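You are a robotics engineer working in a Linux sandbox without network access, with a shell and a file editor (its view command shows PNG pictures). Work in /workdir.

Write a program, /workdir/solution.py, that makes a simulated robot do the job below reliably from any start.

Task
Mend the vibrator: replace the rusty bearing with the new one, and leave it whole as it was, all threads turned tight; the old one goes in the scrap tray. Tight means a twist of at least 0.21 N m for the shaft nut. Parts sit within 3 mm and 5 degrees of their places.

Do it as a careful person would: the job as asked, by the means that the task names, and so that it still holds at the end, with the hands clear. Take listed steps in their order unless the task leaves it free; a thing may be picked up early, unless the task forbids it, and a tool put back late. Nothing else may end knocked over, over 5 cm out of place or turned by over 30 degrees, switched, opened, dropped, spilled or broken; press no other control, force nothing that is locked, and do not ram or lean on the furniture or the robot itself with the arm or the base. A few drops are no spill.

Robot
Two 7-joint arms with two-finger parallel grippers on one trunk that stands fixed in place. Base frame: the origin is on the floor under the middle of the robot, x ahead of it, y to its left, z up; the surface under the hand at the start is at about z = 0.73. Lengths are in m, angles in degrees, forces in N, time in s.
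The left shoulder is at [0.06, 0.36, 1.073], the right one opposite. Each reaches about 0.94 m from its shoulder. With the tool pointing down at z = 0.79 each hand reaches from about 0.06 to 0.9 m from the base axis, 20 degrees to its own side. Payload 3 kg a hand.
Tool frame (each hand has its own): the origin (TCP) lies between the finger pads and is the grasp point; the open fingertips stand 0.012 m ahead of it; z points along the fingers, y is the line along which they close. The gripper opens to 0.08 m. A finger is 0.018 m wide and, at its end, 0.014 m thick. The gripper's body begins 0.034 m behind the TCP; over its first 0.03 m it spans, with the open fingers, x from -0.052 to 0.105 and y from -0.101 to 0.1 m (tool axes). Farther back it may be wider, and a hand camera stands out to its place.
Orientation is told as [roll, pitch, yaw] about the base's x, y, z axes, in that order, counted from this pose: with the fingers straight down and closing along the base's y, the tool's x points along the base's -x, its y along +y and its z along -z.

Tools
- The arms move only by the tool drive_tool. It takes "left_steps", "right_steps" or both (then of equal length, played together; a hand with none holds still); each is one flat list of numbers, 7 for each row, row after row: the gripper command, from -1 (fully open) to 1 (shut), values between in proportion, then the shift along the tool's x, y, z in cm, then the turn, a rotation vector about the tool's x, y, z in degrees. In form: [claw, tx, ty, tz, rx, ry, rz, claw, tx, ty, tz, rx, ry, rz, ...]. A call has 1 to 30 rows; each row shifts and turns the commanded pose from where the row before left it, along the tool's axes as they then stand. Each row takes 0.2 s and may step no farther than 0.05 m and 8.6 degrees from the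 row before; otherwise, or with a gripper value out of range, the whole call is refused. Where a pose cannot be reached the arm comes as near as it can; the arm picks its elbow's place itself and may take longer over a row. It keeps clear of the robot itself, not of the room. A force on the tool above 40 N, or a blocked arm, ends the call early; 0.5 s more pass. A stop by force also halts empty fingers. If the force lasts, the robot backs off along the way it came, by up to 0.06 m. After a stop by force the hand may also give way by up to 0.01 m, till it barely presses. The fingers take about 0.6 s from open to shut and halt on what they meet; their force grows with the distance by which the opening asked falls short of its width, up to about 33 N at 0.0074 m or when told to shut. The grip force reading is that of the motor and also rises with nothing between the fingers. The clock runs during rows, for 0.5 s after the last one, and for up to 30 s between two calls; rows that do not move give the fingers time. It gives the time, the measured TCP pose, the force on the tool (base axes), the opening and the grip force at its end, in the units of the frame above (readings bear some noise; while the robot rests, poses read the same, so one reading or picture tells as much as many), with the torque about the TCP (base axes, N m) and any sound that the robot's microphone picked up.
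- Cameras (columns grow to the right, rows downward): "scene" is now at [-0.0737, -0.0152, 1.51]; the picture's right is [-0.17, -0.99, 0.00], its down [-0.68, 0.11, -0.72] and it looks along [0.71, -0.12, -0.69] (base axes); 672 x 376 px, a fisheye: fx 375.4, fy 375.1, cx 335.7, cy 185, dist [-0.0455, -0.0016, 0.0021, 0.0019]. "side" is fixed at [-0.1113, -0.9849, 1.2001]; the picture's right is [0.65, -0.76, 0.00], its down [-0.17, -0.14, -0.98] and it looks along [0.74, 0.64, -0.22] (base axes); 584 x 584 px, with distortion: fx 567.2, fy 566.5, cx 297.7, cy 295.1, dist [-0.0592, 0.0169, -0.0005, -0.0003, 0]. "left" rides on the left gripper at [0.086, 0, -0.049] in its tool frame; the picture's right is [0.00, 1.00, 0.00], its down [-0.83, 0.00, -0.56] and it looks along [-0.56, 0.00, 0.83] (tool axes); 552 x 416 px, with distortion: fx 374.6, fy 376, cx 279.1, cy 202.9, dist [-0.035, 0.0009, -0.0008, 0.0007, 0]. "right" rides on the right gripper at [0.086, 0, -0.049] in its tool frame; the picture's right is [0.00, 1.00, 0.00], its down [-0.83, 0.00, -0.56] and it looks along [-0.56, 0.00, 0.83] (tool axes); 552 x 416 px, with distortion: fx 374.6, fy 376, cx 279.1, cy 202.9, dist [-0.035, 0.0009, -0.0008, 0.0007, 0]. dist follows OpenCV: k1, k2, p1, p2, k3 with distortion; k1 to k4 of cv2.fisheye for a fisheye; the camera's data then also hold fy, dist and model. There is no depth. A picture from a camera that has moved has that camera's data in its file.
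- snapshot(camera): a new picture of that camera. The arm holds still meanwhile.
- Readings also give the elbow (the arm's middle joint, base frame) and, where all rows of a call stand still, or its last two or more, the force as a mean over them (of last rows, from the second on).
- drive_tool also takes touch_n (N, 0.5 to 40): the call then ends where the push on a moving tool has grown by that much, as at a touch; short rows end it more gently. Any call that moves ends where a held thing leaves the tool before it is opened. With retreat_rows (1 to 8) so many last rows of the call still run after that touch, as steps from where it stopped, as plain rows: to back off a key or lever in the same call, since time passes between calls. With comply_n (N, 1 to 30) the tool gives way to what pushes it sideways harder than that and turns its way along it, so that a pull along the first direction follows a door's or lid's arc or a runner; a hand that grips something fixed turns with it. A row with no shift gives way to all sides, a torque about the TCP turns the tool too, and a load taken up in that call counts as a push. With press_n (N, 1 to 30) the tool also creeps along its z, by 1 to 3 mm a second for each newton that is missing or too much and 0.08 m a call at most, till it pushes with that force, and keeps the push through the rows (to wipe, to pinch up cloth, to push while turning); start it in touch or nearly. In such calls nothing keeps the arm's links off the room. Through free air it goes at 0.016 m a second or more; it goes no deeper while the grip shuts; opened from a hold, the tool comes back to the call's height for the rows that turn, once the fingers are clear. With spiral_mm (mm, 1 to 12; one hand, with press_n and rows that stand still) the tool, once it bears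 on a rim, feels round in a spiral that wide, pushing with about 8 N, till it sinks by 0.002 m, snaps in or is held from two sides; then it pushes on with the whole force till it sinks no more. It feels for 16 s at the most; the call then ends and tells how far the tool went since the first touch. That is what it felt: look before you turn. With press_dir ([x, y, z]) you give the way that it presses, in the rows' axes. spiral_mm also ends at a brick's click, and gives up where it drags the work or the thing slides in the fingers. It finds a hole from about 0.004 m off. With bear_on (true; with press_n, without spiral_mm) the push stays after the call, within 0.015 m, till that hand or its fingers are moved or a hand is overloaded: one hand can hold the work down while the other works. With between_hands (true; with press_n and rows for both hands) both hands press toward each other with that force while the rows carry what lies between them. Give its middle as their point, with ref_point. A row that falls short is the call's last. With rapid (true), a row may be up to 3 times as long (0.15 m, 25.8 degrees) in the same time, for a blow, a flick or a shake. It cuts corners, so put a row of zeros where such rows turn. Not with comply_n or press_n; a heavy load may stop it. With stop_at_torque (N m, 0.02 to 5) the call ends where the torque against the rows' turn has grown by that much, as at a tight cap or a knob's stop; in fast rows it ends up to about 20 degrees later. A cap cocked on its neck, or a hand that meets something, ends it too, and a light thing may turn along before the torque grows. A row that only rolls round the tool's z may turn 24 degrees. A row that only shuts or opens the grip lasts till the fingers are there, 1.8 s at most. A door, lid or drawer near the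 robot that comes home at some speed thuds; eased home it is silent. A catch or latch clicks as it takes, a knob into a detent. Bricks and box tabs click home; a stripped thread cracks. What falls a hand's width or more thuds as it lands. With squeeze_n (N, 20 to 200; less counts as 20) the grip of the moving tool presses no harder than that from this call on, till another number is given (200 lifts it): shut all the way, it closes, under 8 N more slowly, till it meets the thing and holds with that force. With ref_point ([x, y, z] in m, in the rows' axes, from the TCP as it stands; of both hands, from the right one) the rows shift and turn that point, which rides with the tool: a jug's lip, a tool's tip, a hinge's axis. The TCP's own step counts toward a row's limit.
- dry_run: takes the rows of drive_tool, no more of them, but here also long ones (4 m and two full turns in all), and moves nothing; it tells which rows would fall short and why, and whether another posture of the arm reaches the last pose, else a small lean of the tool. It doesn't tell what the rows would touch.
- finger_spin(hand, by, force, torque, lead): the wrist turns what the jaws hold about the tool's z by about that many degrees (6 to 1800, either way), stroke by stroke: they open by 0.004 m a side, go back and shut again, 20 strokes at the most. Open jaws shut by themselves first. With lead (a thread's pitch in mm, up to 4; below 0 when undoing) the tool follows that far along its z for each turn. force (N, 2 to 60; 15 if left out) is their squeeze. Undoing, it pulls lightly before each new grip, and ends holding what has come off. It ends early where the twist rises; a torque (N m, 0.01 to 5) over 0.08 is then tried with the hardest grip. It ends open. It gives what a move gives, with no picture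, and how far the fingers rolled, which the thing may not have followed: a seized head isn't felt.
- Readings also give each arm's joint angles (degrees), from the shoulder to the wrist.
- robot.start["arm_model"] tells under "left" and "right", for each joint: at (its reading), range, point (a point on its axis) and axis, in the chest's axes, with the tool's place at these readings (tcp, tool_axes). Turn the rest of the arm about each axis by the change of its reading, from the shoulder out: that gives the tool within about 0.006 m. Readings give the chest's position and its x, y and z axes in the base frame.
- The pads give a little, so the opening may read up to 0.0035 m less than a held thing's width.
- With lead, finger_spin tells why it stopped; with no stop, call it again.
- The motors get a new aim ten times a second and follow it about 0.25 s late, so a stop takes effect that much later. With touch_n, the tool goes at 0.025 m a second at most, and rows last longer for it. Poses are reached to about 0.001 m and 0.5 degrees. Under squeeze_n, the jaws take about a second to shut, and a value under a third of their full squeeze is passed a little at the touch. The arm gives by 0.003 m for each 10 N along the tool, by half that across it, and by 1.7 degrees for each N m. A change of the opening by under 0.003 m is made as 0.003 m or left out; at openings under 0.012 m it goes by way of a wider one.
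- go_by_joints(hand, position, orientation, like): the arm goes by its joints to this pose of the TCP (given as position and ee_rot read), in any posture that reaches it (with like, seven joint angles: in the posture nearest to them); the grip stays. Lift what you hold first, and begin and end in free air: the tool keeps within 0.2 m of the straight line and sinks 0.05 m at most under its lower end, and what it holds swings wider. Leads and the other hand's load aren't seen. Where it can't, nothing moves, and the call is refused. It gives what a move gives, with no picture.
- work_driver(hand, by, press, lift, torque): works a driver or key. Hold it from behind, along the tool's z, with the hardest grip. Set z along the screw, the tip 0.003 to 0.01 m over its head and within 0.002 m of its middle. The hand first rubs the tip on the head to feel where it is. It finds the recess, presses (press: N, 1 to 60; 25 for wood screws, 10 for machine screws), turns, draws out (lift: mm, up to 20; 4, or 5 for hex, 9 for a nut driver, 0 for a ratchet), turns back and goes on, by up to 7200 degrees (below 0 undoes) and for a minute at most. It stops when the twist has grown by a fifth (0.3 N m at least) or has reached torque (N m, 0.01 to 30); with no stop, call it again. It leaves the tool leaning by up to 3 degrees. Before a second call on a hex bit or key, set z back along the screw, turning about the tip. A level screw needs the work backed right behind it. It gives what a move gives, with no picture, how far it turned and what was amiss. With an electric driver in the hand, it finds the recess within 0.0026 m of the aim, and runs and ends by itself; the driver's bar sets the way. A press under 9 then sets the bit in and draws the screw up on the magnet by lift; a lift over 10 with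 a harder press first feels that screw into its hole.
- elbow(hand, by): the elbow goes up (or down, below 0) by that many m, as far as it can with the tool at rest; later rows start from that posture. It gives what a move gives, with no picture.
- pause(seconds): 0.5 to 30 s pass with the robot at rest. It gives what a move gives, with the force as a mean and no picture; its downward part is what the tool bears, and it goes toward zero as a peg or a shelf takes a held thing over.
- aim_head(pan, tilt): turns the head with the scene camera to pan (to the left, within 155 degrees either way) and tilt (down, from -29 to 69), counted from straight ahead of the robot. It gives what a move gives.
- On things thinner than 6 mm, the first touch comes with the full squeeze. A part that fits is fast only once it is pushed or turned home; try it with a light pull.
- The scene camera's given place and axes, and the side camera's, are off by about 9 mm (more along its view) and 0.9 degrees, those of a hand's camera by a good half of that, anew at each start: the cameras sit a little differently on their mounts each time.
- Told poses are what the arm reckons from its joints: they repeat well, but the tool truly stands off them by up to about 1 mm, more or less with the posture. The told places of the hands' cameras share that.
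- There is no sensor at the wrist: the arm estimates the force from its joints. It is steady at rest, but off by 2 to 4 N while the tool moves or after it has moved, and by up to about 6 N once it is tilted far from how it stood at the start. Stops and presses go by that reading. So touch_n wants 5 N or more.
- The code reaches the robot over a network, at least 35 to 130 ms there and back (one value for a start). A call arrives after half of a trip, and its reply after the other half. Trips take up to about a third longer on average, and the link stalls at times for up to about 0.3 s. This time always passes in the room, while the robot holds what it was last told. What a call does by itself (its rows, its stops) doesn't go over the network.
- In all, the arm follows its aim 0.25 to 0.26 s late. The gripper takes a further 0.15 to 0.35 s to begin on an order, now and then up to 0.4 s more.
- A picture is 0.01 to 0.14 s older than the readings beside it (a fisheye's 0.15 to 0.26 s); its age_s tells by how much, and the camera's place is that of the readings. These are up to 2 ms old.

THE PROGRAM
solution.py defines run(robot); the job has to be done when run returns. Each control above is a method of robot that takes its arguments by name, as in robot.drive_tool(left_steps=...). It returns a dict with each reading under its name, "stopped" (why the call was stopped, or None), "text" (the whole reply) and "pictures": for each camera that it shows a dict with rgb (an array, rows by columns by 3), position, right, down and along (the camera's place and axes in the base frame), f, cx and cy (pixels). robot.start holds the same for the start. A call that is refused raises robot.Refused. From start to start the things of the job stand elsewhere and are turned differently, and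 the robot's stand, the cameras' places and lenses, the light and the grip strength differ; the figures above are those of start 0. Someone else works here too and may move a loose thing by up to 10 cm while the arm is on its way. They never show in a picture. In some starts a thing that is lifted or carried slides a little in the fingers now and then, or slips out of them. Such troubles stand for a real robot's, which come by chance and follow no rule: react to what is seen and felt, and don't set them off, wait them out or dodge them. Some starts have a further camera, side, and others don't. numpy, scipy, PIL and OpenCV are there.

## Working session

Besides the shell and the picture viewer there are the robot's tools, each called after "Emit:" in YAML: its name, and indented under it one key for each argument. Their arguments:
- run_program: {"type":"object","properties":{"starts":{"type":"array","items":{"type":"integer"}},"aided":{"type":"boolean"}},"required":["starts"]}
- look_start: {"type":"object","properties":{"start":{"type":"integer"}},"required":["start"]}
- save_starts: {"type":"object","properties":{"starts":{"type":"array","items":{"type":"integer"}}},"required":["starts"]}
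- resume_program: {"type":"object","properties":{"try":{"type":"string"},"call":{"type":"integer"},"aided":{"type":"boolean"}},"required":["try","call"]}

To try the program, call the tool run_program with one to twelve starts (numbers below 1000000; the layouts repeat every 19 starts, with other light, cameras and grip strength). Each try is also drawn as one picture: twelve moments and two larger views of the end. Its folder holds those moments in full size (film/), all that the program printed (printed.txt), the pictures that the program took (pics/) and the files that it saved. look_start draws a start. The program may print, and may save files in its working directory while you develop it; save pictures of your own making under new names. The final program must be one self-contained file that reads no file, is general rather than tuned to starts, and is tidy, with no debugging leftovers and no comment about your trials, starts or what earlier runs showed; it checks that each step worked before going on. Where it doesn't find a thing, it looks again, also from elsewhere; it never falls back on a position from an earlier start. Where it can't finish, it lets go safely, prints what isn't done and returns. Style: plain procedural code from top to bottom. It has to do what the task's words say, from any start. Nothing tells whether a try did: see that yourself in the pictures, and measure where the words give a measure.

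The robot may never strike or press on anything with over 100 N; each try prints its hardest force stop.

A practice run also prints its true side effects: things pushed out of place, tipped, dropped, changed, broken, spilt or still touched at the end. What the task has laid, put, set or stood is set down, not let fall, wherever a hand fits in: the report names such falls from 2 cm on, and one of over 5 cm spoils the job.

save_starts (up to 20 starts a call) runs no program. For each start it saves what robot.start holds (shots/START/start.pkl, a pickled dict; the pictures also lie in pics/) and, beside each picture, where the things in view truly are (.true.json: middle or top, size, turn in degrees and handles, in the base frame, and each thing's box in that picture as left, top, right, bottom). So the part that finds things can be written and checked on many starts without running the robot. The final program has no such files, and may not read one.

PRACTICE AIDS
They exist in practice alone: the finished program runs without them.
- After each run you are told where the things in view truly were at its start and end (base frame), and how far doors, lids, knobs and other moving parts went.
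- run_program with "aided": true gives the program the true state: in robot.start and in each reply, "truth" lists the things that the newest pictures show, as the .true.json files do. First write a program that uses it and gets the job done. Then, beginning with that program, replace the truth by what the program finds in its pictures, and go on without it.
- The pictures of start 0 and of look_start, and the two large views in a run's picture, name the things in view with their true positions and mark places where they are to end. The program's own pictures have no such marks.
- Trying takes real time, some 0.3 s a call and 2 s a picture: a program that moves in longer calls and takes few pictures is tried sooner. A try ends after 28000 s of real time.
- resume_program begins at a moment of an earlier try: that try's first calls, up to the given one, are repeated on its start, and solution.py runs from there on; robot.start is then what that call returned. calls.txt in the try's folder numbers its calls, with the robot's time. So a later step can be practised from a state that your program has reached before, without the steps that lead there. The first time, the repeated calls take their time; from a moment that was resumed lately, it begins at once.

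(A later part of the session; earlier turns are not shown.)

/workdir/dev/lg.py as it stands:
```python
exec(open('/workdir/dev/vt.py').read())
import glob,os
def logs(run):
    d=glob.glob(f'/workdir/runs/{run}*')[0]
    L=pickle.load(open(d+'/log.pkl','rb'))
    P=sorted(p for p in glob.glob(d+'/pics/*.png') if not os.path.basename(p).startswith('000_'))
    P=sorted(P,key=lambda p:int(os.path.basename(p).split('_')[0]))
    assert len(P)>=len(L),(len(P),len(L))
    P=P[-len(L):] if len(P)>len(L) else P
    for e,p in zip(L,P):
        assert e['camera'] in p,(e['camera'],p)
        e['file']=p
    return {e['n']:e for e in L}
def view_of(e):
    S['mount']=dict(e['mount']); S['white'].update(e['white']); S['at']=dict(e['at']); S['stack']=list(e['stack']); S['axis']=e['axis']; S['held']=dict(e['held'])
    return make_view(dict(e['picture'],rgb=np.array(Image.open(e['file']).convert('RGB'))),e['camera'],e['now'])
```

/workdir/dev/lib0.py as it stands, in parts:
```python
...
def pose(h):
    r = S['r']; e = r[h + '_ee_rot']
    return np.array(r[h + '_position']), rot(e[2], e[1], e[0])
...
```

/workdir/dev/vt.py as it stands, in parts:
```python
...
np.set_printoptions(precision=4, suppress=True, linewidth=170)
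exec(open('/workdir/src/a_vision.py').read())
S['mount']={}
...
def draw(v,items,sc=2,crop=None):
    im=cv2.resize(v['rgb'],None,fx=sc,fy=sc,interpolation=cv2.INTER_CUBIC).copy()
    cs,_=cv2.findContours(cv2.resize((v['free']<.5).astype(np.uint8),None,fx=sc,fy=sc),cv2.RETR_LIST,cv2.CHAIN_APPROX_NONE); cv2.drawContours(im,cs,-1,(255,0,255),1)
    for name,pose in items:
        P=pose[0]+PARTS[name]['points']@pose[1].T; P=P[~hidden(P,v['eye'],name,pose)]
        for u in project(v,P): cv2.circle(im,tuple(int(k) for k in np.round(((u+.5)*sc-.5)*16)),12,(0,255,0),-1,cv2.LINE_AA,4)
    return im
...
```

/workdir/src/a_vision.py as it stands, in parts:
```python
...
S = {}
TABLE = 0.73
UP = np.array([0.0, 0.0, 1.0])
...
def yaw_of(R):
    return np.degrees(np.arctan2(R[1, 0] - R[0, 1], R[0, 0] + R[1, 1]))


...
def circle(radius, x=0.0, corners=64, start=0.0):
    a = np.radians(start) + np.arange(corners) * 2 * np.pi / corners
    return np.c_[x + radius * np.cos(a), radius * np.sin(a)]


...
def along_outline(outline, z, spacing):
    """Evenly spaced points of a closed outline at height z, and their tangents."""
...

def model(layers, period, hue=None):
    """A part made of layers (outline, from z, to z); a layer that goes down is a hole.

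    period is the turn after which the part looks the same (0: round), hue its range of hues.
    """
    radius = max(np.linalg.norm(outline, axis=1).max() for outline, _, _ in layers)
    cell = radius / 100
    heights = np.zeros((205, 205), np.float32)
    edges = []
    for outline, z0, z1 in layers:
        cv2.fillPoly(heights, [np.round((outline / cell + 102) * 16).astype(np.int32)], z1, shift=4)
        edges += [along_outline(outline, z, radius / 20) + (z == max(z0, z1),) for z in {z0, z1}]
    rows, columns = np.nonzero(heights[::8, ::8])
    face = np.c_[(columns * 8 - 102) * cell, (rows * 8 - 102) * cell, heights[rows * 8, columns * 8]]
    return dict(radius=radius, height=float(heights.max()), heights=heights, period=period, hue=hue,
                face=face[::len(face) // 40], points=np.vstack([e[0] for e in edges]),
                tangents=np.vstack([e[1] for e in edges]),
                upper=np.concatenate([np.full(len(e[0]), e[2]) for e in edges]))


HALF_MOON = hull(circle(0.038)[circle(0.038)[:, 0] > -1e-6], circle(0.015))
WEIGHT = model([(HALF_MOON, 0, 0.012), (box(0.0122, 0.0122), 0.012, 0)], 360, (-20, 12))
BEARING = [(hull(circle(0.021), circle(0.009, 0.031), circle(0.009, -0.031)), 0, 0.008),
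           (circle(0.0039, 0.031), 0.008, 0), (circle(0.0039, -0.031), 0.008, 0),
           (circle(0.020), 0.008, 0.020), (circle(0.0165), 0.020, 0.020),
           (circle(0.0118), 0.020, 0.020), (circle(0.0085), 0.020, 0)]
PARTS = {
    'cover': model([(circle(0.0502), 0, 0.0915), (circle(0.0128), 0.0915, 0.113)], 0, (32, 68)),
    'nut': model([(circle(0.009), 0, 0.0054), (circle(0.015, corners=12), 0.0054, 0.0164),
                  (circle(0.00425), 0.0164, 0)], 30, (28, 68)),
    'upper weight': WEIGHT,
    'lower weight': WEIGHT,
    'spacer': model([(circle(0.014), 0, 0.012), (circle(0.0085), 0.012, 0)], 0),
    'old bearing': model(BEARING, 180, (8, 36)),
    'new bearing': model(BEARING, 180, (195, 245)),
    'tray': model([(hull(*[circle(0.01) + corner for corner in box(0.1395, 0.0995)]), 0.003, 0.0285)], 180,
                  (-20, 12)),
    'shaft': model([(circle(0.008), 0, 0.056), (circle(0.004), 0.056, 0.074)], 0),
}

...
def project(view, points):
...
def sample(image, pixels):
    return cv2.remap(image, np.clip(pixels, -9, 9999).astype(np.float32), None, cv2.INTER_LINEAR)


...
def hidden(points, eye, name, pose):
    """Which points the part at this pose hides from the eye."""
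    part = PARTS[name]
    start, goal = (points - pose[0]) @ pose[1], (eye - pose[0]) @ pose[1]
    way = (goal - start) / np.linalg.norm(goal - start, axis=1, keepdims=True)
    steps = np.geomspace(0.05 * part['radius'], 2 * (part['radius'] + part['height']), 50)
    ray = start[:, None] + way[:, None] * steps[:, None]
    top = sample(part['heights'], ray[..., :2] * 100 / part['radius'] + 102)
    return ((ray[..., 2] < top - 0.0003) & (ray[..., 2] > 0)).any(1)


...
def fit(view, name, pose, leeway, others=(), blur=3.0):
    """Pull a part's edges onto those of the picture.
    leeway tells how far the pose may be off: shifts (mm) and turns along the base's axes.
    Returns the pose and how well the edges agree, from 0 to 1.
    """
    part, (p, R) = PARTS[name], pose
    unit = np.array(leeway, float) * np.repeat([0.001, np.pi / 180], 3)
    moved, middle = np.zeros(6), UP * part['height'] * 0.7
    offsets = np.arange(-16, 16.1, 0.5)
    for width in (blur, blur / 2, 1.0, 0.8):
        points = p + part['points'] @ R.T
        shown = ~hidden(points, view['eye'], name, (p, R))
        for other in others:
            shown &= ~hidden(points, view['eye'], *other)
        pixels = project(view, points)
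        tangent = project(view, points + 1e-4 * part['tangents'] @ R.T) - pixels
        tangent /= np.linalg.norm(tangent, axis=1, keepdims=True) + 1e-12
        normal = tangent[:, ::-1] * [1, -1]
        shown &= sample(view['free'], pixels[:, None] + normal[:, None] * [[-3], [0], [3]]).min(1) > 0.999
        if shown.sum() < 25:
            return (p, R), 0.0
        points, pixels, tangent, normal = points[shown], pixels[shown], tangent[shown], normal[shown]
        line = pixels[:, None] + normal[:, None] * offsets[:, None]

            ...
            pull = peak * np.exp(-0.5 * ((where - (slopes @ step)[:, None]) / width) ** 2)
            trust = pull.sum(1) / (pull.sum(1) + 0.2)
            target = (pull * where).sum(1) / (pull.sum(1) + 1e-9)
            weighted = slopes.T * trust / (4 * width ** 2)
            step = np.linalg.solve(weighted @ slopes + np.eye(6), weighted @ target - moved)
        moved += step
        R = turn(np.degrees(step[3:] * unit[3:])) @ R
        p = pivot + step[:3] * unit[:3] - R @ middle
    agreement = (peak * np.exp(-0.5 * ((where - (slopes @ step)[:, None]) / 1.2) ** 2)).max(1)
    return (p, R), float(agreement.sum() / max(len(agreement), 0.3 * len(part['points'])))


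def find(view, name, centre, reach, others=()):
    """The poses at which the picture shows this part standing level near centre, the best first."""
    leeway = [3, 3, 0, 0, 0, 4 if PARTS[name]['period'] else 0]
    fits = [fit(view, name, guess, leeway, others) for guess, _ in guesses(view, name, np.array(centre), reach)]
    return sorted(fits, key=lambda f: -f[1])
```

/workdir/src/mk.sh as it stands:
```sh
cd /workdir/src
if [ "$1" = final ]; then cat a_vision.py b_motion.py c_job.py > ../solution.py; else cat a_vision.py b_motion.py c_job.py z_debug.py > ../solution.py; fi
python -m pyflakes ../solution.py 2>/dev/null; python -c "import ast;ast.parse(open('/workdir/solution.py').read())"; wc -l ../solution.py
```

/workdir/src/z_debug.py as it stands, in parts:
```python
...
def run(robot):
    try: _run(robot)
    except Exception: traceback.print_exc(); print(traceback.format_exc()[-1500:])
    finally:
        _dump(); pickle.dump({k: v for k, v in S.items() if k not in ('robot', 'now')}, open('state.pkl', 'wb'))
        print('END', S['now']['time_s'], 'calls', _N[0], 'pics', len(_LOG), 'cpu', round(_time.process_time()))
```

View /tmp/m.png

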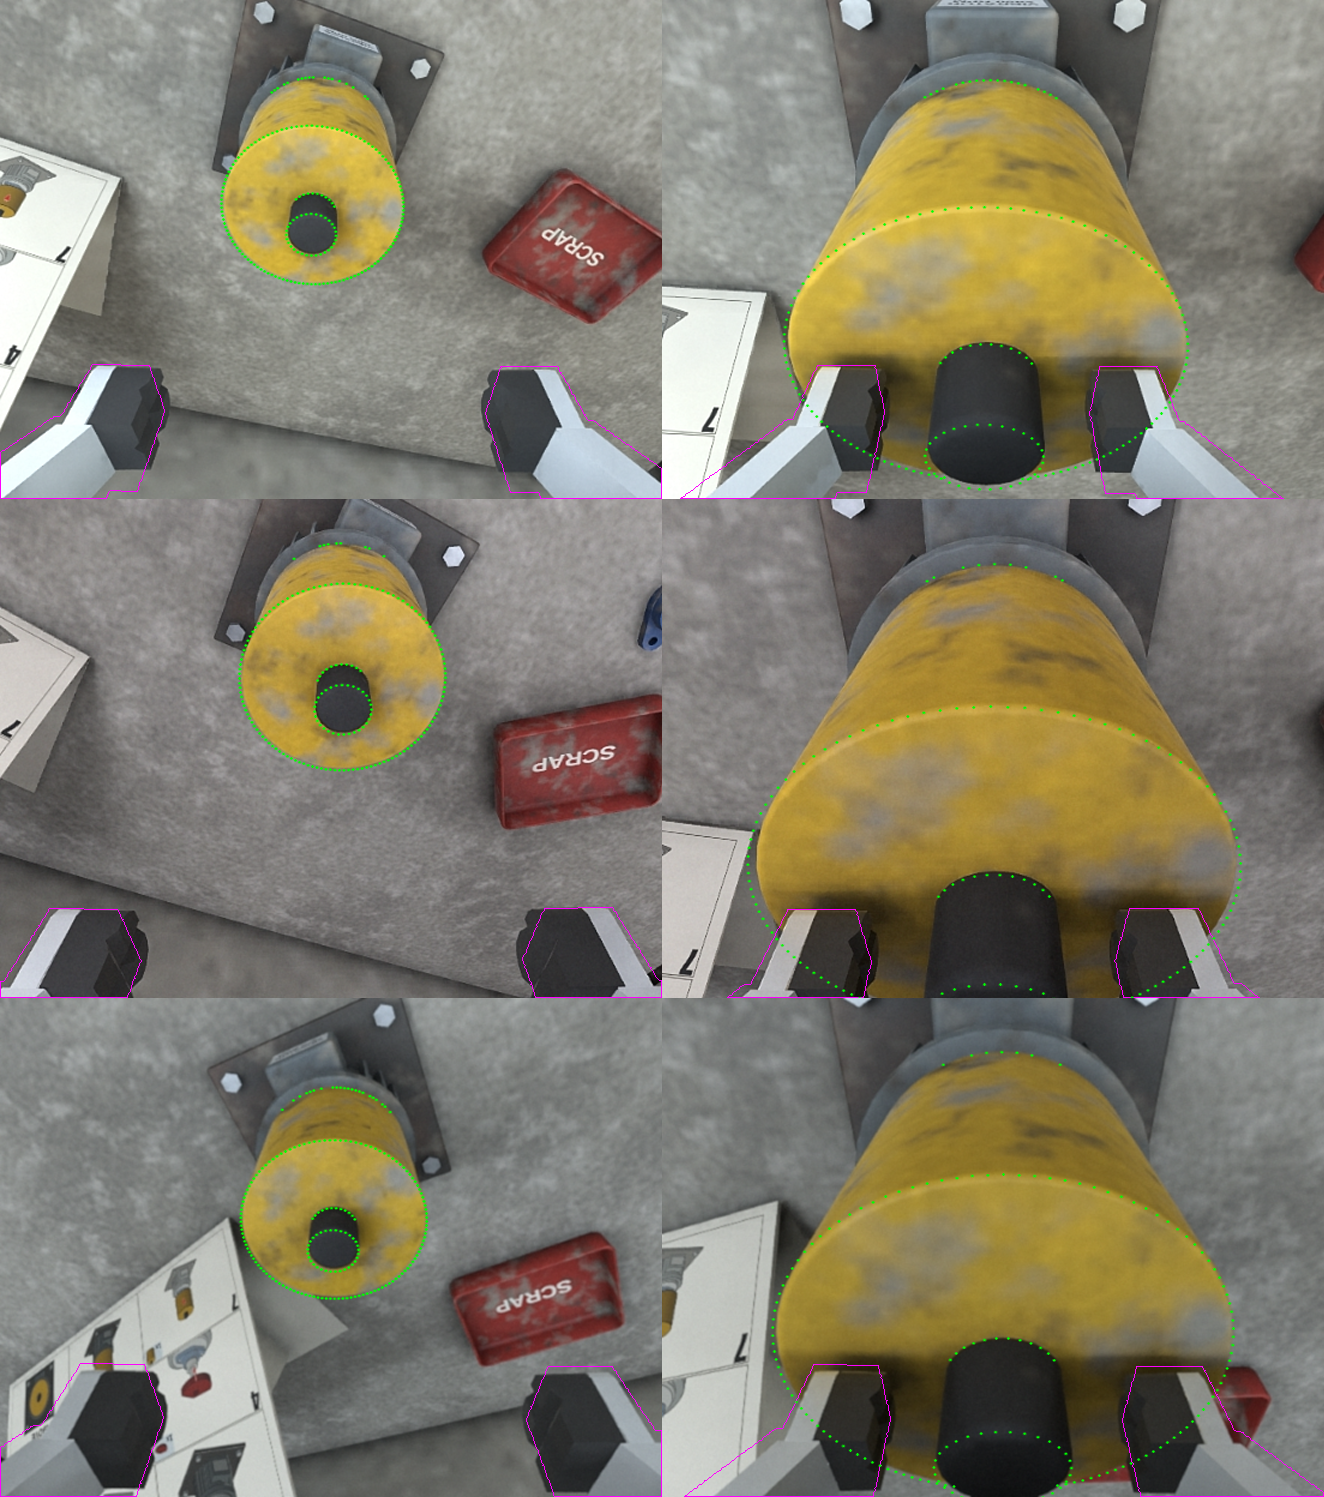

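```bash
cd /workdir/src; cp a_vision.py /workdir/dev/a_vision_v1.py; python - <<'E'
s=open('a_vision.py').read()
old=s[s.index('def model(layers'):s.index('HALF_MOON =')]
new='''def model(layers, period, hue=None):
    """A part made of layers (outline, from z, to z); a layer that goes down is a hole.

    period is the turn after which the part looks the same (0: round), hue its range of hues.
    """
    radius = max(np.linalg.norm(outline, axis=1).max() for outline, _, _ in layers)
    cell = radius / 100
    heights, floors = np.zeros((2, 205, 205), np.float32)
    edges = []
    for outline, z0, z1 in layers:
        inside = cv2.fillPoly(np.zeros_like(heights), [np.round((outline / cell + 102) * 16).astype(np.int32)],
                              1, shift=4) > 0
        floors[inside & (heights == 0)] = z0
        heights[inside] = z1
        edges += [along_outline(outline, z, radius / 20) + (z == max(z0, z1),) for z in {z0, z1}]
    rows, columns = np.nonzero(heights[::8, ::8])
    face = np.c_[(columns * 8 - 102) * cell, (rows * 8 - 102) * cell, heights[rows * 8, columns * 8]]
    return dict(radius=radius, height=float(heights.max()), heights=heights, floors=floors, period=period, hue=hue,
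                solids=[layer for layer in layers if layer[2] > layer[1]],
                face=face[::len(face) // 40], points=np.vstack([e[0] for e in edges]),
                tangents=np.vstack([e[1] for e in edges]),
                upper=np.concatenate([np.full(len(e[0]), e[2]) for e in edges]))


def edges_of(name, pose, eye):
    """Points and tangents of a part's rims, and of the lines along which its flanks turn from the eye."""
    part, (p, R) = PARTS[name], pose
    points, tangents = [part['points']], [part['tangents']]
    for outline, z0, z1 in part['solids']:
        rays, sides = outline - ((eye - p) @ R)[:2], np.roll(outline, -1, 0) - outline
        facing = rays[:, 0] * sides[:, 1] > rays[:, 1] * sides[:, 0]
        heights = np.arange(z0, z1, part['radius'] / 20)[1:]
        for corner in outline[facing != np.roll(facing, 1)]:
            points.append(np.c_[np.tile(corner, (len(heights), 1)), heights])
            tangents.append(np.tile(UP, (len(heights), 1)))
    return p + np.vstack(points) @ R.T, np.vstack(tangents) @ R.T


'''
s=s.replace(old,new)
s=s.replace('''    top = sample(part['heights'], ray[..., :2] * 100 / part['radius'] + 102)
    return ((ray[..., 2] < top - 0.0003) & (ray[..., 2] > 0)).any(1)''','''    cells = ray[..., :2] * 100 / part['radius'] + 102
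    top, floor = sample(part['heights'], cells), sample(part['floors'], cells)
    body = sample((part['heights'] > 0).astype(np.float32), cells) > 0.99
    return (body & (ray[..., 2] < top - 0.0003) & (ray[..., 2] > floor + 0.0001)).any(1)''')
s=s.replace('''        points = p + part['points'] @ R.T
        shown = ~hidden''','''        points, tangents = edges_of(name, (p, R), view['eye'])
        shown = ~hidden''')
s=s.replace("tangent = project(view, points + 1e-4 * part['tangents'] @ R.T) - pixels","tangent = project(view, points + 1e-4 * tangents) - pixels")
s=s.replace('''    agreement = (peak * np.exp(-0.5 * ((where - (slopes @ step)[:, None]) / 1.2) ** 2)).max(1)''',
'''    tolerance = np.maximum(1.2, 0.0004 * view['f'] / np.linalg.norm(points - view['eye'], axis=1))[:, None]
    agreement = (peak * np.exp(-0.5 * ((where - (slopes @ step)[:, None]) / tolerance) ** 2)).max(1)''')
open('a_vision.py','w').write(s)
s=open('/workdir/dev/vt.py').read()
s=s.replace("P=pose[0]+PARTS[name]['points']@pose[1].T; P=P[","P=edges_of(name,pose,v['eye'])[0]; P=P[")
open('/workdir/dev/vt.py','w').write(s)
E
cd /workdir; cat > /tmp/a.py <<'E'
exec(open('/workdir/dev/lg.py').read())
D=[]
for r,ax in (('014_start0',(.73,-.15)),('014_start3',(.68,-.05)),('014_start6',(.68,-.1)),('014_start17',(.68,.1)),('012',(.73,-.15))):
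    L=logs(r)
    for n in L:
        if any(f[0]=='cover' for f in L[n]['finds']): D.append((view_of(L[n]),np.r_[ax,.81] if L[n]['finds'][0][1][2]>.8 else L[n]['finds'][0][3][0][0][0]))
def mk(x):
    r,h,rk,H,z0,rt,ht=x/1000
    return model([(circle(r),z0,h),(circle(rk),h,H)],0,(32,68))
x=np.array([50.2,91.5,12.8,113,0,49,92])
def sc(x):
    PARTS['cover']=mk(x)
    return np.mean([fit(v,'cover',(p,np.eye(3)),[3,3,0,0,0,0])[1] for v,p in D])
best=sc(x); print(best)
for it in range(2):
    for k in range(5):
        for s in (.25,-.25):
            while True:
                y=x.copy(); y[k]+=s
                b=sc(y)
                if b>best: best,x=b,y
                else: break
    print(x,best)
PARTS['cover']=mk(x)
for v,p in D:
    f=fit(v,'cover',(p,np.eye(3)),[3,3,0,0,0,0]); print(((f[0][0]-p)*1000).round(1),round(f[1],2))
E
python /tmp/a.py
```

```text
0.6750261495935826
[ 49.45  91.5   12.55 112.75   2.    49.    92.  ] 0.8013181215591689
[ 49.45  91.5   12.55 112.75   2.    49.    92.  ] 0.8013181215591689
[-0.9  0.3  0. ] 0.89
[-1.3  0.4  0. ] 0.8
[-0.5  0.1  0. ] 0.86
[-0.7  0.5  0. ] 0.64
[-0.7 -0.4  0. ] 0.86
[-1.1 -0.1  0. ] 0.77
[-1.2  0.8  0. ] 0.83
[-1.2  0.3  0. ] 0.68
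[-0.5  0.3  0. ] 0.86
[-1.   0.4  0. ] 0.78
[-0.6 -0.4  0. ] 0.85
```

```bash
cd /workdir; python - <<'E'
s=open('/tmp/a.py').read()
s=s[:s.index('x=np.array([50.2')]+'''
for x in ([50.2,91.5,12.8,113,0,0,0],[49.7,91.5,12.6,112.8,0,0,0],[49.5,91.5,12.6,112.8,0,0,0],[49.7,91,12.6,112.8,0,0,0],[49.7,92,12.6,112.8,0,0,0],[49.7,91,12.6,112.8,1,0,0],[49.7,90.5,12.6,112.5,0,0,0]):
    PARTS['cover']=mk(np.array(x,float))
    F=[(fit(v,'cover',(p,np.eye(3)),[3,3,0,0,0,0]),p) for v,p in D]
    print(x[:5],np.array([(f[0][0]-p)[0]*1000 for f,p in F]).round(1),np.array([f[1] for f,p in F]).round(2))
'''
open('/tmp/b.py','w').write(s)
E
python /tmp/b.py
```

```text
[50.2, 91.5, 12.8, 113, 0] [-0.2 -0.   0.4  0.6 -0.2  0.  -0.6 -0.1  0.1  0.1  0.3] [0.76 0.62 0.59 0.58 0.76 0.67 0.71 0.63 0.8  0.68 0.64]
[49.7, 91.5, 12.6, 112.8, 0] [-0.7 -0.9 -0.3 -0.2 -0.5 -0.7 -1.  -0.8 -0.3 -0.6 -0.3] [0.88 0.71 0.79 0.59 0.88 0.73 0.83 0.69 0.89 0.79 0.83]
[49.5, 91.5, 12.6, 112.8, 0] [-0.8 -1.2 -0.4 -0.5 -0.6 -0.9 -1.1 -1.  -0.4 -0.8 -0.5] [0.88 0.75 0.85 0.61 0.87 0.75 0.83 0.68 0.87 0.78 0.85]
[49.7, 91, 12.6, 112.8, 0] [-0.5 -0.7 -0.2 -0.3 -0.3 -0.5 -0.8 -0.7 -0.1 -0.5 -0.2] [0.89 0.77 0.82 0.66 0.88 0.77 0.83 0.65 0.88 0.77 0.84]
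[49.7, 92, 12.6, 112.8, 0] [-0.8 -0.9 -0.4 -0.2 -0.6 -0.7 -1.1 -0.9 -0.4 -0.7 -0.4] [0.87 0.63 0.75 0.56 0.87 0.67 0.81 0.65 0.88 0.71 0.78]
[49.7, 91, 12.6, 112.8, 1] [-0.5 -0.8 -0.2 -0.3 -0.4 -0.6 -0.8 -0.8 -0.2 -0.5 -0.2] [0.89 0.78 0.83 0.67 0.88 0.77 0.83 0.66 0.88 0.78 0.84]
[49.7, 90.5, 12.6, 112.5, 0] [-0.3 -0.6 -0.  -0.2 -0.2 -0.5 -0.6 -0.8  0.  -0.4 -0. ] [0.88 0.76 0.85 0.72 0.86 0.7  0.82 0.59 0.87 0.7  0.82]
```

```bash
cd /workdir/src; sed -i "s/model(\[(circle(0.0502), 0, 0.0915), (circle(0.0128), 0.0915, 0.113)\]/model([(circle(0.0498), 0, 0.0907), (circle(0.0126), 0.0907, 0.1126)]/" a_vision.py; grep -n "'cover': model" a_vision.py; sed -i 's/except Exception: traceback.print_exc(); print(traceback.format_exc()\[-1500:\])/except Exception: print(traceback.format_exc()[-700:])/' z_debug.py; sh mk.sh
cd /workdir; cat > /tmp/a.py <<'E'
exec(open('/workdir/dev/lg.py').read())
L=logs('012')
def in_front(name):
    SEAT = {'cover': 0.080, 'nut': 0.143, 'upper weight': 0.131, 'lower weight': 0.119, 'spacer': 0.107,'old bearing': 0.087, 'new bearing': 0.087}
    if name not in S['stack'] or name == 'cover': return []
    above = [(other, S['at'][other]) for other in S['stack'] if SEAT[other] > SEAT[name] and other in S['at']]
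    return above + [('shaft', (np.r_[S['axis'][:2], TABLE + SEAT['old bearing']], np.eye(3)))]
for n,e in L.items():
    for name,c,reach,out in e['finds']:
        v=view_of(e); f=find(v,name,c,reach,in_front(name))
        print(n,name,(out[0][0][0]*1000).round(1),round(yaw_of(out[0][0][1]),1),round(out[0][1],2),'->',(f[0][0][0]*1000).round(1),round(yaw_of(f[0][0][1]),1),[round(q,2) for _,q in f])
E
python /tmp/a.py
```

```text
116:    'cover': model([(circle(0.0498), 0, 0.0907), (circle(0.0126), 0.0907, 0.1126)], 0, (32, 68)),
1258 ../solution.py
21 cover [ 729.9 -149.6  810. ] 0.0 0.76 -> [ 730.  -149.6  810. ] 0.0 [0.88, 0.28, 0.24, 0.17]
26 cover [ 729.9 -149.8  810. ] 0.0 0.53 -> [ 729.7 -149.6  810. ] 0.0 [0.76]
39 cover [ 539.7 -499.4  730. ] 0.0 0.5 -> [ 539.7 -499.8  730. ] 0.0 [0.84, 0.17, 0.12, 0.11]
43 nut [ 729.8 -149.8  873. ] 0.3 0.88 -> [ 729.8 -149.7  873. ] 0.6 [0.87, 0.86, 0.21, 0.15]
43 upper weight [ 729.9 -149.8  861. ] -180.0 0.72 -> [ 729.9 -149.8  861. ] -180.0 [0.59]
49 nut [ 730.2 -149.7  873. ] 0.5 0.76 -> [ 730.2 -149.7  873. ] 0.4 [0.8, 0.78, 0.72, 0.28]
84 nut [ 480.4 -199.3  730. ] 9.1 0.9 -> [ 480.4 -199.3  730. ] 8.4 [0.85, 0.75, 0.2, 0.16]
90 upper weight [ 730.  -149.7  861. ] -174.8 0.64 -> [ 729.9 -149.7  861. ] -174.7 [0.69]
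102 upper weight [ 561.5 -299.   730. ] 179.8 0.8 -> [ 561.5 -299.   730. ] 179.9 [0.78, 0.28, 0.18, 0.13]
108 lower weight [ 730.6 -149.2  849. ] -179.6 0.73 -> [ 730.6 -149.2  849. ] -179.6 [0.78]
118 lower weight [560.2 -18.9 730. ] 179.9 0.8 -> [560.2 -18.9 730. ] -180.0 [0.79, 0.25, 0.23, 0.12]
125 spacer [ 729.8 -149.7  837. ] 0.0 0.95 -> [ 729.8 -149.7  837. ] 0.0 [0.93, 0.41, 0.4, 0.26]
136 spacer [379.8  41.9 730. ] 0.0 0.9 -> [379.8  42.  730. ] 0.0 [0.87, 0.28, 0.28, 0.26]
144 old bearing [ 730.  -149.4  817. ] 90.3 0.77 -> [ 730.  -149.4  817. ] 90.3 [0.79]
155 old bearing [500.2 101.2 730. ] 90.1 0.82 -> [500.2 101.1 730. ] 90.1 [0.83, 0.2, 0.17, 0.16]
173 tray [780.7 143.6 730. ] 78.2 0.39 -> [777.9 143.3 730. ] 78.3 [0.65, 0.34, 0.33, 0.28]
175 tray [777.6 141.2 730. ] 80.0 0.3 -> [777.9 142.6 730. ] 78.4 [0.59, 0.3, 0.29, 0.18]
177 tray [775.3 146.2 730. ] 78.5 0.37 -> [778.1 142.7 730. ] 78.3 [0.61, 0.33, 0.3, 0.3]
180 tray [778.9 142.6 730. ] 79.3 0.4 -> [778.2 143.1 730. ] 78.4 [0.73, 0.39, 0.36, 0.35]
184 tray [780.  144.7 730. ] 78.0 0.43 -> [778. 143. 730.] 78.5 [0.74, 0.39, 0.3, 0.22]
186 tray [777.7 140.9 730. ] 80.2 0.38 -> [777.9 143.  730. ] 78.5 [0.74, 0.39, 0.34, 0.31]
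188 tray [780.5 141.8 730. ] 78.5 0.44 -> [777.9 143.6 730. ] 77.9 [0.73, 0.4, 0.34, 0.26]
190 tray [780.  142.7 730. ] 78.6 0.46 -> [777.8 143.  730. ] 78.4 [0.77, 0.41, 0.32, 0.22]
194 old bearing [500.3 101.1 730. ] 90.0 0.67 -> [500.3 101.1 730. ] 89.9 [0.68, 0.15, 0.14, 0.11]
203 tray [778.1 144.9 730. ] 78.1 0.28 -> [778.2 143.8 730. ] 77.7 [0.66, 0.42, 0.34, 0.27]
```

Emit:
run_program:
  starts: [0,3,6,17]
  aided: true

```text
start 0: the program ran to its end; ended at 354 s after 201 calls; force stops 0; side effects: none; picture: runs/015_start0/film.png
truly, at the start (base frame, m): new bearing middle [0.436, -0.072, 0.74], turned -19.0 degrees; weight cover middle [0.73, -0.15, 0.867], turned -90.0 degrees; scrap tray top [0.778, 0.143, 0.734], turned -102.0 degrees
truly, at the end (base frame, m): new bearing middle [0.491, -0.147, 0.74], turned -18.0 degrees; spacer collar middle [0.38, 0.039, 0.736], turned -89.0 degrees; half-moon weight middle [0.549, -0.022, 0.736], turned -92.0 degrees; half-moon weight middle [0.549, -0.3, 0.736], turned -90.0 degrees; weight cover middle [0.54, -0.5, 0.786], turned -90.0 degrees; rusty bearing middle [0.773, 0.139, 0.744], turned -62.0 degrees; scrap tray top [0.778, 0.143, 0.734], turned -102.0 degrees; scrap tray middle [0.778, 0.143, 0.745], turned -102.0 degrees
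       T rusty bearing [0.773, 0.139, 0.744] -62.0 0
      find old bearing [772.7, 138.9, 734.1] yaw 118.4 tilt 0.0 q 0.52 [0.14, 0.13, 0.09]
== put_on ['new bearing']
== restage ['new bearing']
== pick_up ['new bearing', 'right', np.float64(447.0), 0]
#191 [336] move<rise<travel<park l n=5  p [0.7723, 0.1386, 0.9499] e [-0.1, -0.4, -46.6] F [-0.6, 1.1, 0.2] Mz 0.06 o 0.0644 g 0.1 
#192 [340] move<travel<park<use l n=16  p [0.4196, 0.561, 1.1121] e [-0.2, 0.2, 29.1] F [-1.2, 0.4, 0.8] Mz 0.05 o 0.0644 g 0.1 
#193 [343] move<travel<pick_up<restage r n=16  p [0.4402, -0.0771, 0.948] e [0.2, 0.0, 87.1] F [0.5, -0.3, -0.7] Mz 0.11 o 0.0635 g 0.1 
#194 [345] move<travel<pick_up<restage r n=5  p [0.4396, -0.0778, 0.8088] e [-0.2, 0.2, 87.0] F [-2.0, 0.4, -0.2] Mz 0.08 o 0.0635 g 0.0 
#195 [345] look<pick_up<restage<put_on PIC right
      find new bearing [436.4, -71.3, 730.0] yaw 160.7 tilt 0.0 q 0.81 [0.22, 0.21, 0.16]
#196 [346] move<settle<pick_up<restage r n=2  p [0.4355, -0.0732, 0.7789] e [0.0, 0.3, 85.7] F [-0.2, 1.5, -0.5] Mz 0.04 o 0.0635 g 0.1 
#197 [347] move<settle<pick_up<restage r n=2  p [0.4374, -0.0716, 0.7804] e [0.0, 0.3, 85.7] F [-0.2, 0.9, -1.6] Mz -0.01 o 0.0635 g 0.0 
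#198 [348] move<settle<pick_up<restage r n=2  p [0.4361, -0.0716, 0.7802] e [-0.1, 0.3, 85.7] F [0.0, 0.8, -2.1] Mz 0.02 o 0.0635 g 0.0 
#199 [351] move<feel<pick_up<restage r n=9 {'touch_n': 8} p [0.4358, -0.0714, 0.7507] e [0.0, 0.3, 85.7] F [-1.0, 0.4, -0.3] Mz 0.11 o 0.0635 g 0.1 
#200 [352] jaws<close_on<pick_up<restage r n=2  p [0.4358, -0.0714, 0.7508] e [0.0, 0.3, 85.7] F [-1.0, 0.4, -0.3] Mz 0.11 o 0.0 g 22.6 
#201 [354] jaws<close_on<pick_up<restage r n=2  p [0.4358, -0.0714, 0.7508] e [0.0, 0.3, 85.7] F [-1.0, 0.4, -0.4] Mz 0.1 o 0.0644 g 0.0 
~~~~^^^^^^^
  File "solution.py", line 1197, in run
    put_on(name)
    ~~~~~~^^^^^^
  File "solution.py", line 1250, in inner
    return f(*a, **k)
  File "solution.py", line 1146, in put_on
    restage(name)
    ~~~~~~~^^^^^^
  File "solution.py", line 1250, in inner
    return f(*a, **k)
  File "solution.py", line 922, in restage
    if pick_up(name, *grip):
       ~~~~~~~^^^^^^^^^^^^^
  File "solution.py", line 1250, in inner
    return f(*a, **k)
  File "solution.py", line 870, in pick_up
    close_on(hand, name)
    ~~~~~~~~^^^^^^^^^^^^
  File "solution.py", line 805, in close_on
    raise RuntimeError(f'the fingers missed the {name}')
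RuntimeError: the fingers missed the new bearing

END 353.8 calls 201 pics 32 cpu 6

start 3: the program ran to its end; ended at 718 s after 390 calls; force stops 0; side effects: none; picture: runs/015_start3/film.png
truly, at the start (base frame, m): new bearing middle [0.567, 0.204, 0.74], turned -171.0 degrees; weight cover middle [0.68, -0.05, 0.867], turned -90.0 degrees; scrap tray top [0.725, 0.236, 0.734], turned -51.0 degrees
truly, at the end (base frame, m): new bearing middle [0.68, -0.049, 0.827], turned -90.0 degrees; weight cover middle [0.68, -0.05, 0.867], turned -90.0 degrees; rusty bearing middle [0.726, 0.23, 0.744], turned -101.0 degrees; scrap tray top [0.725, 0.236, 0.734], turned -51.0 degrees
ind cover [500.1, -399.8, 730.0] yaw 0.0 tilt 0.0 q 0.68 [0.17, 0.14, 0.1]
#374 [687] move<settle<pick_up<put_on r n=2  p [0.5, -0.3997, 0.8671] e [0.2, 0.0, 0.0] F [0.4, 1.2, -0.6] Mz -0.03 o 0.0491 g 0.0 
#375 [689] move<feel<pick_up<put_on r n=9 {'touch_n': 8} p [0.5, -0.3995, 0.837] e [0.3, 0.0, 0.0] F [0.2, -0.8, 1.9] Mz 0.0 o 0.0491 g 0.0 
#376 [691] jaws<close_on<pick_up<put_on r n=2  p [0.4998, -0.3994, 0.837] e [0.2, 0.0, 0.0] F [-0.2, -0.7, 2.2] Mz 0.0 o 0.025 g 45.0 
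#377 [692] move<rise<travel<put_on r n=6  p [0.5003, -0.3992, 1.02] e [-0.1, 0.1, -0.1] F [0.6, 1.9, -3.3] Mz -0.21 o 0.025 g 45.6 
#378 [695] move<travel<put_on<run r n=11  p [0.6798, -0.0479, 1.0193] e [0.3, 0.1, 0.1] F [1.0, -1.4, -2.6] Mz -0.07 o 0.025 g 45.1 
#379 [696] move<travel<put_on<run r n=2  p [0.6798, -0.0485, 1.0113] e [0.3, 0.1, 0.1] F [2.1, 0.2, -1.6] Mz -0.19 o 0.025 g 44.9 
#380 [696] look<check_hold<check_hold<put_on PIC right
        T weight cover [0.68, -0.049, 0.961] -90.0 0
      held cover [679.8, -48.4, 903.7] yaw 0.9 tilt 0.1 change [-0.1, 0.4, -0.6] yaw 0.8 tilt 0.1
#381 [698] move<settle<put_on<run r n=2  p [0.68, -0.0484, 1.0033] e [0.3, 0.1, 0.1] F [0.4, 1.3, -0.8] Mz 0.03 o 0.025 g 44.3 
#382 [699] move<settle<put_on<run r n=2  p [0.6801, -0.0502, 1.0037] e [0.3, 0.1, 0.1] F [1.5, 1.7, -1.3] Mz -0.09 o 0.025 g 44.7 
#383 [705] move<feel<put_on<run r n=30 {'touch_n': 7} p [0.6803, -0.0493, 0.9182] e [0.2, 0.0, 0.1] F [-1.0, -0.8, 0.7] Mz -0.09 o 0.025 g 45.1 
#384 [706] move<feel<put_on<run r n=2 {'touch_n': 7} p [0.6803, -0.0494, 0.9183] e [0.3, 0.1, 0.1] F [0.5, -0.6, -1.4] Mz -0.06 o 0.025 g 45.5 TOUCH row 2 
#385 [709] move<feel<put_on<run r n=11 {'touch_n': 36} p [0.68, -0.0499, 0.917] e [0.2, -0.2, 0.0] F [-7.3, -5.9, 24.6] Mz -0.23 o 0.025 g 44.7  heard: snap
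COVER ['snap'] -0.0005537341575956312
#386 [711] jaws<let_go<put_on<run r n=2  p [0.68, -0.05, 0.9171] e [0.2, -0.2, 0.0] F [1.6, 2.1, -0.3] Mz -0.24 o 0.0499 g 0.1 
#387 [713] move<rise<put_on<run r n=3  p [0.6803, -0.0489, 0.9463] e [0.2, 0.1, 0.1] F [-0.6, 0.7, -1.3] Mz -0.1 o 0.0499 g 0.1 
#388 [713] look<put_on<run<run PIC right
      find cover [679.7, -49.7, 810.0] yaw 0.0 tilt 0.0 q 0.71 []
#389 [714] move<rise<travel<park r n=2  p [0.6799, -0.0492, 0.9695] e [0.2, 0.1, 0.1] F [1.3, 1.3, 0.1] Mz -0.12 o 0.0499 g 0.1 
#390 [718] move<travel<park<run r n=16  p [0.4199, -0.5594, 1.1119] e [0.3, -0.1, -29.2] F [-1.2, 2.1, 1.3] Mz -0.18 o 0.0499 g 0.0 
END 717.8 calls 390 pics 51 cpu 9

start 6: the program ran to its end; ended at 193 s after 104 calls; force stops 0; side effects: none; picture: runs/015_start6/film.png
truly, at the start (base frame, m): new bearing middle [0.553, 0.088, 0.74], turned -109.0 degrees; weight cover middle [0.68, -0.1, 0.867], turned -90.0 degrees; scrap tray top [0.917, 0.103, 0.734], turned -51.0 degrees
truly, at the end (base frame, m): new bearing middle [0.553, 0.088, 0.74], turned -109.0 degrees; half-moon weight middle [0.567, -0.111, 0.757], turned -99.0 degrees; shaft nut middle [0.44, -0.22, 0.738], turned -82.0 degrees; weight cover middle [0.499, -0.46, 0.786], turned -90.0 degrees; scrap tray top [0.917, 0.103, 0.734], turned -51.0 degrees
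e_off<run r n=2  p [0.6692, -0.1012, 0.916] e [0.1, 0.0, 91.7] F [0.3, 0.3, -0.3] Mz 0.0 o 0.0762 g 0.0 
#94 [179] move<settle<take_off<run r n=2  p [0.6692, -0.1012, 0.916] e [0.1, 0.0, 91.7] F [0.3, 0.0, -0.3] Mz -0.02 o 0.0762 g 0.0 
#95 [180] move<settle<take_off<run r n=2  p [0.6682, -0.1001, 0.9161] e [0.1, 0.0, 91.7] F [-0.6, 0.7, -0.4] Mz -0.02 o 0.0762 g 0.1 
#96 [183] move<feel<take_off<run r n=12 {'touch_n': 8} p [0.6686, -0.1003, 0.8738] e [0.1, 0.0, 91.7] F [0.2, 1.1, 1.1] Mz 0.13 o 0.0762 g 0.0 
#97 [183] look<take_off<run<run PIC right
        T spacer collar [0.68, -0.1, 0.843] -90.0 0
      find upper weight [679.6, -100.4, 861.0] yaw -172.5 tilt 0.0 q 0.56 []
#98 [184] move<settle<take_off<run r n=2  p [0.6677, -0.1013, 0.874] e [0.1, 0.0, 97.3] F [0.4, -0.1, -0.5] Mz 0.0 o 0.0762 g 0.0 
#99 [185] move<settle<take_off<run r n=2  p [0.6685, -0.1026, 0.8738] e [0.1, 0.0, 97.3] F [0.0, -0.7, -0.5] Mz -0.04 o 0.0762 g 0.0 
#100 [186] move<settle<take_off<run r n=2  p [0.6686, -0.1013, 0.875] e [0.1, 0.0, 97.3] F [0.2, 0.2, -0.2] Mz -0.09 o 0.0762 g 0.1 
#101 [188] jaws<close_on<take_off<run r n=2  p [0.6686, -0.1014, 0.8749] e [0.1, 0.0, 97.3] F [0.7, 0.0, 0.1] Mz -0.1 o 0.0525 g 43.4 
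#102 [190] move<feel<take_off<run r n=9 {'touch_n': 12} p [0.668, -0.1018, 0.913] e [0.1, 0.0, 97.3] F [0.3, 0.0, -3.1] Mz -0.23 o 0.0525 g 42.6 
== set_down ['upper weight']
#103 [191] move<rise<travel<set_down r n=2  p [0.6677, -0.1011, 0.9503] e [0.1, 0.0, 97.3] F [1.0, 0.1, -3.0] Mz -0.14 o 0.0525 g 42.5 
#104 [193] move<travel<set_down<take_off r n=8  p [0.4854, -0.1018, 0.95] e [0.3, -0.2, 97.2] F [0.8, -0.7, 0.6] Mz -0.15 o 0.0237 g 0.0 stopped in row 5 (right hand): the held thing left the tool;  is now the measured one heard: thud
^^^^^^^^^^^^^^^^^^^^^^^^^^^^^
  File "solution.py", line 1250, in inner
    return f(*a, **k)
  File "solution.py", line 901, in set_down
    travel(hand, raised(goal, 0.022))
    ~~~~~~^^^^^^^^^^^^^^^^^^^^^^^^^^^
  File "solution.py", line 520, in travel
    move(hand, at_height(goal, max(height, goal[0][2])))
    ~~~~^^^^^^^^^^^^^^^^^^^^^^^^^^^^^^^^^^^^^^^^^^^^^^^^
  File "solution.py", line 487, in move
    touched = drive(hand, rows_between(hand, S['aim'][hand], goal, step) + still(hand), **options)
  File "solution.py", line 482, in drive
    raise RuntimeError(stopped)
RuntimeError: stopped in row 5 (right hand): the held thing left the tool; the commanded pose is now the measured one

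END 192.9 calls 104 pics 14 cpu 3

start 17: the program ran to its end; ended at 256 s after 142 calls; force stops 0; side effects: none; picture: runs/015_start17/film.png
truly, at the start (base frame, m): new bearing middle [0.549, 0.228, 0.74], turned 84.0 degrees; weight cover middle [0.68, 0.1, 0.867], turned -90.0 degrees; scrap tray top [0.94, 0.226, 0.734], turned -87.0 degrees; leaflet middle [0.879, -0.207, 0.863], turned -74.0 degrees
truly, at the end (base frame, m): new bearing middle [0.549, 0.228, 0.74], turned 84.0 degrees; spacer collar middle [0.822, 0.201, 0.801], turned -146.0 degrees; half-moon weight middle [0.328, 0.081, 0.736], turned -90.0 degrees; half-moon weight middle [0.449, 0.12, 0.736], turned -90.0 degrees; shaft nut middle [0.419, 0.239, 0.738], turned 173.0 degrees; weight cover middle [0.502, 0.461, 0.786], turned -90.0 degrees; rusty bearing middle [0.68, 0.1, 0.827], turned -90.0 degrees; scrap tray top [0.94, 0.226, 0.734], turned -87.0 degrees; scrap tray middle [0.94, 0.226, 0.745], turned -87.0 degrees
 0.9157] e [0.0, 41.8, -125.0] F [-0.8, -0.4, -0.9] Mz -0.06 o 0.0515 g 0.0 
#132 [240] move<settle<take_off<run l n=2  p [0.6788, 0.1, 0.9159] e [0.0, 41.8, -125.0] F [-0.5, -0.5, -1.0] Mz -0.06 o 0.0515 g 0.1 
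#133 [241] move<settle<take_off<run l n=2  p [0.6787, 0.1, 0.9158] e [0.0, 41.8, -125.0] F [-0.5, -0.2, -1.0] Mz -0.06 o 0.0515 g 0.0 
#134 [242] move<settle<take_off<run l n=2  p [0.6789, 0.101, 0.9159] e [0.0, 41.8, -125.0] F [0.2, -0.8, -1.9] Mz -0.03 o 0.0515 g 0.0 
#135 [246] move<feel<take_off<run l n=17 {'touch_n': 8} p [0.6792, 0.1012, 0.8542] e [0.0, 41.8, -125.0] F [-2.2, -0.6, -0.6] Mz -0.02 o 0.0515 g 0.0 
#136 [246] look<take_off<run<run PIC left
        T spacer collar [0.68, 0.1, 0.843] -90.0 0
      find spacer [679.9, 100.4, 837.0] yaw 0.0 tilt 0.0 q 0.89 [0.38, 0.27, 0.26]
#137 [247] move<settle<take_off<run l n=2  p [0.68, 0.1013, 0.8538] e [0.0, 41.8, -125.0] F [-2.5, 0.6, 0.4] Mz -0.16 o 0.0515 g 0.0 
#138 [248] move<settle<take_off<run l n=2  p [0.6801, 0.1002, 0.8538] e [0.0, 41.8, -125.0] F [-2.7, 0.0, 0.4] Mz -0.16 o 0.0515 g 0.1 
#139 [250] jaws<close_on<take_off<run l n=2  p [0.6801, 0.1003, 0.8538] e [0.0, 41.8, -125.0] F [-2.4, 0.9, 0.1] Mz -0.18 o 0.0265 g 34.5 
#140 [253] move<feel<take_off<run l n=14 {'touch_n': 12} p [0.6796, 0.0994, 0.9164] e [0.0, 41.8, -125.0] F [-1.3, -0.5, -1.5] Mz -0.11 o 0.0265 g 34.3 
== set_down ['spacer']
#141 [254] move<rise<travel<set_down l n=2  p [0.6798, 0.0999, 0.9506] e [0.0, 42.0, -125.1] F [0.4, 0.2, -2.3] Mz 0.13 o 0.0265 g 33.8 
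#142 [256] move<travel<set_down<take_off l n=8  p [0.68, 0.3598, 0.951] e [0.1, 41.9, -125.1] F [-0.8, -0.7, -1.0] Mz 0.01 o 0.0 g 26.2 stopped in row 8 (left hand): the held thing left the tool;  is now the measured one heard: thud
^^^^^^^^^^^^^^^^^^^^^^^^^^^^^^
  File "solution.py", line 1250, in inner
    return f(*a, **k)
  File "solution.py", line 901, in set_down
    travel(hand, raised(goal, 0.022))
    ~~~~~~^^^^^^^^^^^^^^^^^^^^^^^^^^^
  File "solution.py", line 520, in travel
    move(hand, at_height(goal, max(height, goal[0][2])))
    ~~~~^^^^^^^^^^^^^^^^^^^^^^^^^^^^^^^^^^^^^^^^^^^^^^^^
  File "solution.py", line 487, in move
    touched = drive(hand, rows_between(hand, S['aim'][hand], goal, step) + still(hand), **options)
  File "solution.py", line 482, in drive
    raise RuntimeError(stopped)
RuntimeError: stopped in row 8 (left hand): the held thing left the tool; the commanded pose is now the measured one

END 256.1 calls 142 pics 18 cpu 4
```

```bash
cd /workdir; cat > solution.py <<'E'
def run(robot):
    for k in range(5):
        r=robot.snapshot(camera='scene')
        print(r.get('time_s'),[(t['name'],t.get('centre',t.get('top')),t['yaw'],t.get('tilt')) for t in r['truth'] if t['name'] in ('spacer collar','half-moon weight')])
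        r=robot.pause(seconds=0.5); print(r['time_s'],[l for l in r['text'].split('\n') if 'heard' in l])
E
```

```text
(no output)
```

Emit:
resume_program:
  try: "015_start17"
  call: 142
  aided: true

```text
start 17: the program ran to its end; ended at 262 s after 10 calls; force stops 0; side effects: none; picture: runs/016_start17/film.png
truly, at the start (base frame, m): new bearing middle [0.549, 0.228, 0.74], turned 84.0 degrees; weight cover middle [0.68, 0.1, 0.867], turned -90.0 degrees; scrap tray top [0.94, 0.226, 0.734], turned -87.0 degrees; leaflet middle [0.879, -0.207, 0.863], turned -74.0 degrees
truly, at the end (base frame, m): new bearing middle [0.549, 0.228, 0.74], turned 84.0 degrees; half-moon weight middle [0.328, 0.081, 0.736], turned -90.0 degrees; half-moon weight middle [0.449, 0.12, 0.736], turned -90.0 degrees; shaft nut middle [0.419, 0.239, 0.738], turned 173.0 degrees; weight cover middle [0.502, 0.461, 0.786], turned -90.0 degrees; rusty bearing middle [0.68, 0.1, 0.827], turned -90.0 degrees; scrap tray top [0.941, 0.227, 0.734], turned -87.0 degrees; scrap tray middle [0.941, 0.227, 0.745], turned -87.0 degrees
None [('half-moon weight', [0.328, 0.081, 0.736], -90.0, 0), ('half-moon weight', [0.449, 0.12, 0.736], -90.0, 0)]
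257.2 []
None [('half-moon weight', [0.328, 0.081, 0.736], -90.0, 0), ('half-moon weight', [0.449, 0.12, 0.736], -90.0, 0)]
258.4 []
None [('half-moon weight', [0.328, 0.081, 0.736], -90.0, 0), ('half-moon weight', [0.449, 0.12, 0.736], -90.0, 0)]
259.5 []
None [('half-moon weight', [0.328, 0.081, 0.736], -90.0, 0), ('half-moon weight', [0.449, 0.12, 0.736], -90.0, 0)]
260.6 []
None [('half-moon weight', [0.328, 0.081, 0.736], -90.0, 0), ('half-moon weight', [0.449, 0.12, 0.736], -90.0, 0)]
261.8 []
```

Emit:
resume_program:
  try: "015_start6"
  call: 104
  aided: true

```text
start 6: the program ran to its end; ended at 199 s after 10 calls; force stops 0; side effects: none; picture: runs/017_start6/film.png
truly, at the start (base frame, m): new bearing middle [0.553, 0.088, 0.74], turned -109.0 degrees; weight cover middle [0.68, -0.1, 0.867], turned -90.0 degrees; scrap tray top [0.917, 0.103, 0.734], turned -51.0 degrees
truly, at the end (base frame, m): new bearing middle [0.553, 0.088, 0.74], turned -109.0 degrees; half-moon weight middle [0.577, -0.113, 0.74], turned -109.0 degrees; shaft nut middle [0.44, -0.22, 0.738], turned -82.0 degrees; weight cover middle [0.499, -0.46, 0.786], turned -90.0 degrees; scrap tray top [0.917, 0.103, 0.734], turned -51.0 degrees
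None [('half-moon weight', [0.573, -0.112, 0.754], -100.0, 131)]
194.1 []
None [('half-moon weight', [0.577, -0.113, 0.74], -109.0, 171)]
195.3 []
None [('half-moon weight', [0.577, -0.113, 0.74], -109.0, 171)]
196.5 []
None [('half-moon weight', [0.577, -0.113, 0.74], -109.0, 171)]
197.8 []
None [('half-moon weight', [0.577, -0.113, 0.74], -109.0, 171)]
199.0 []
```

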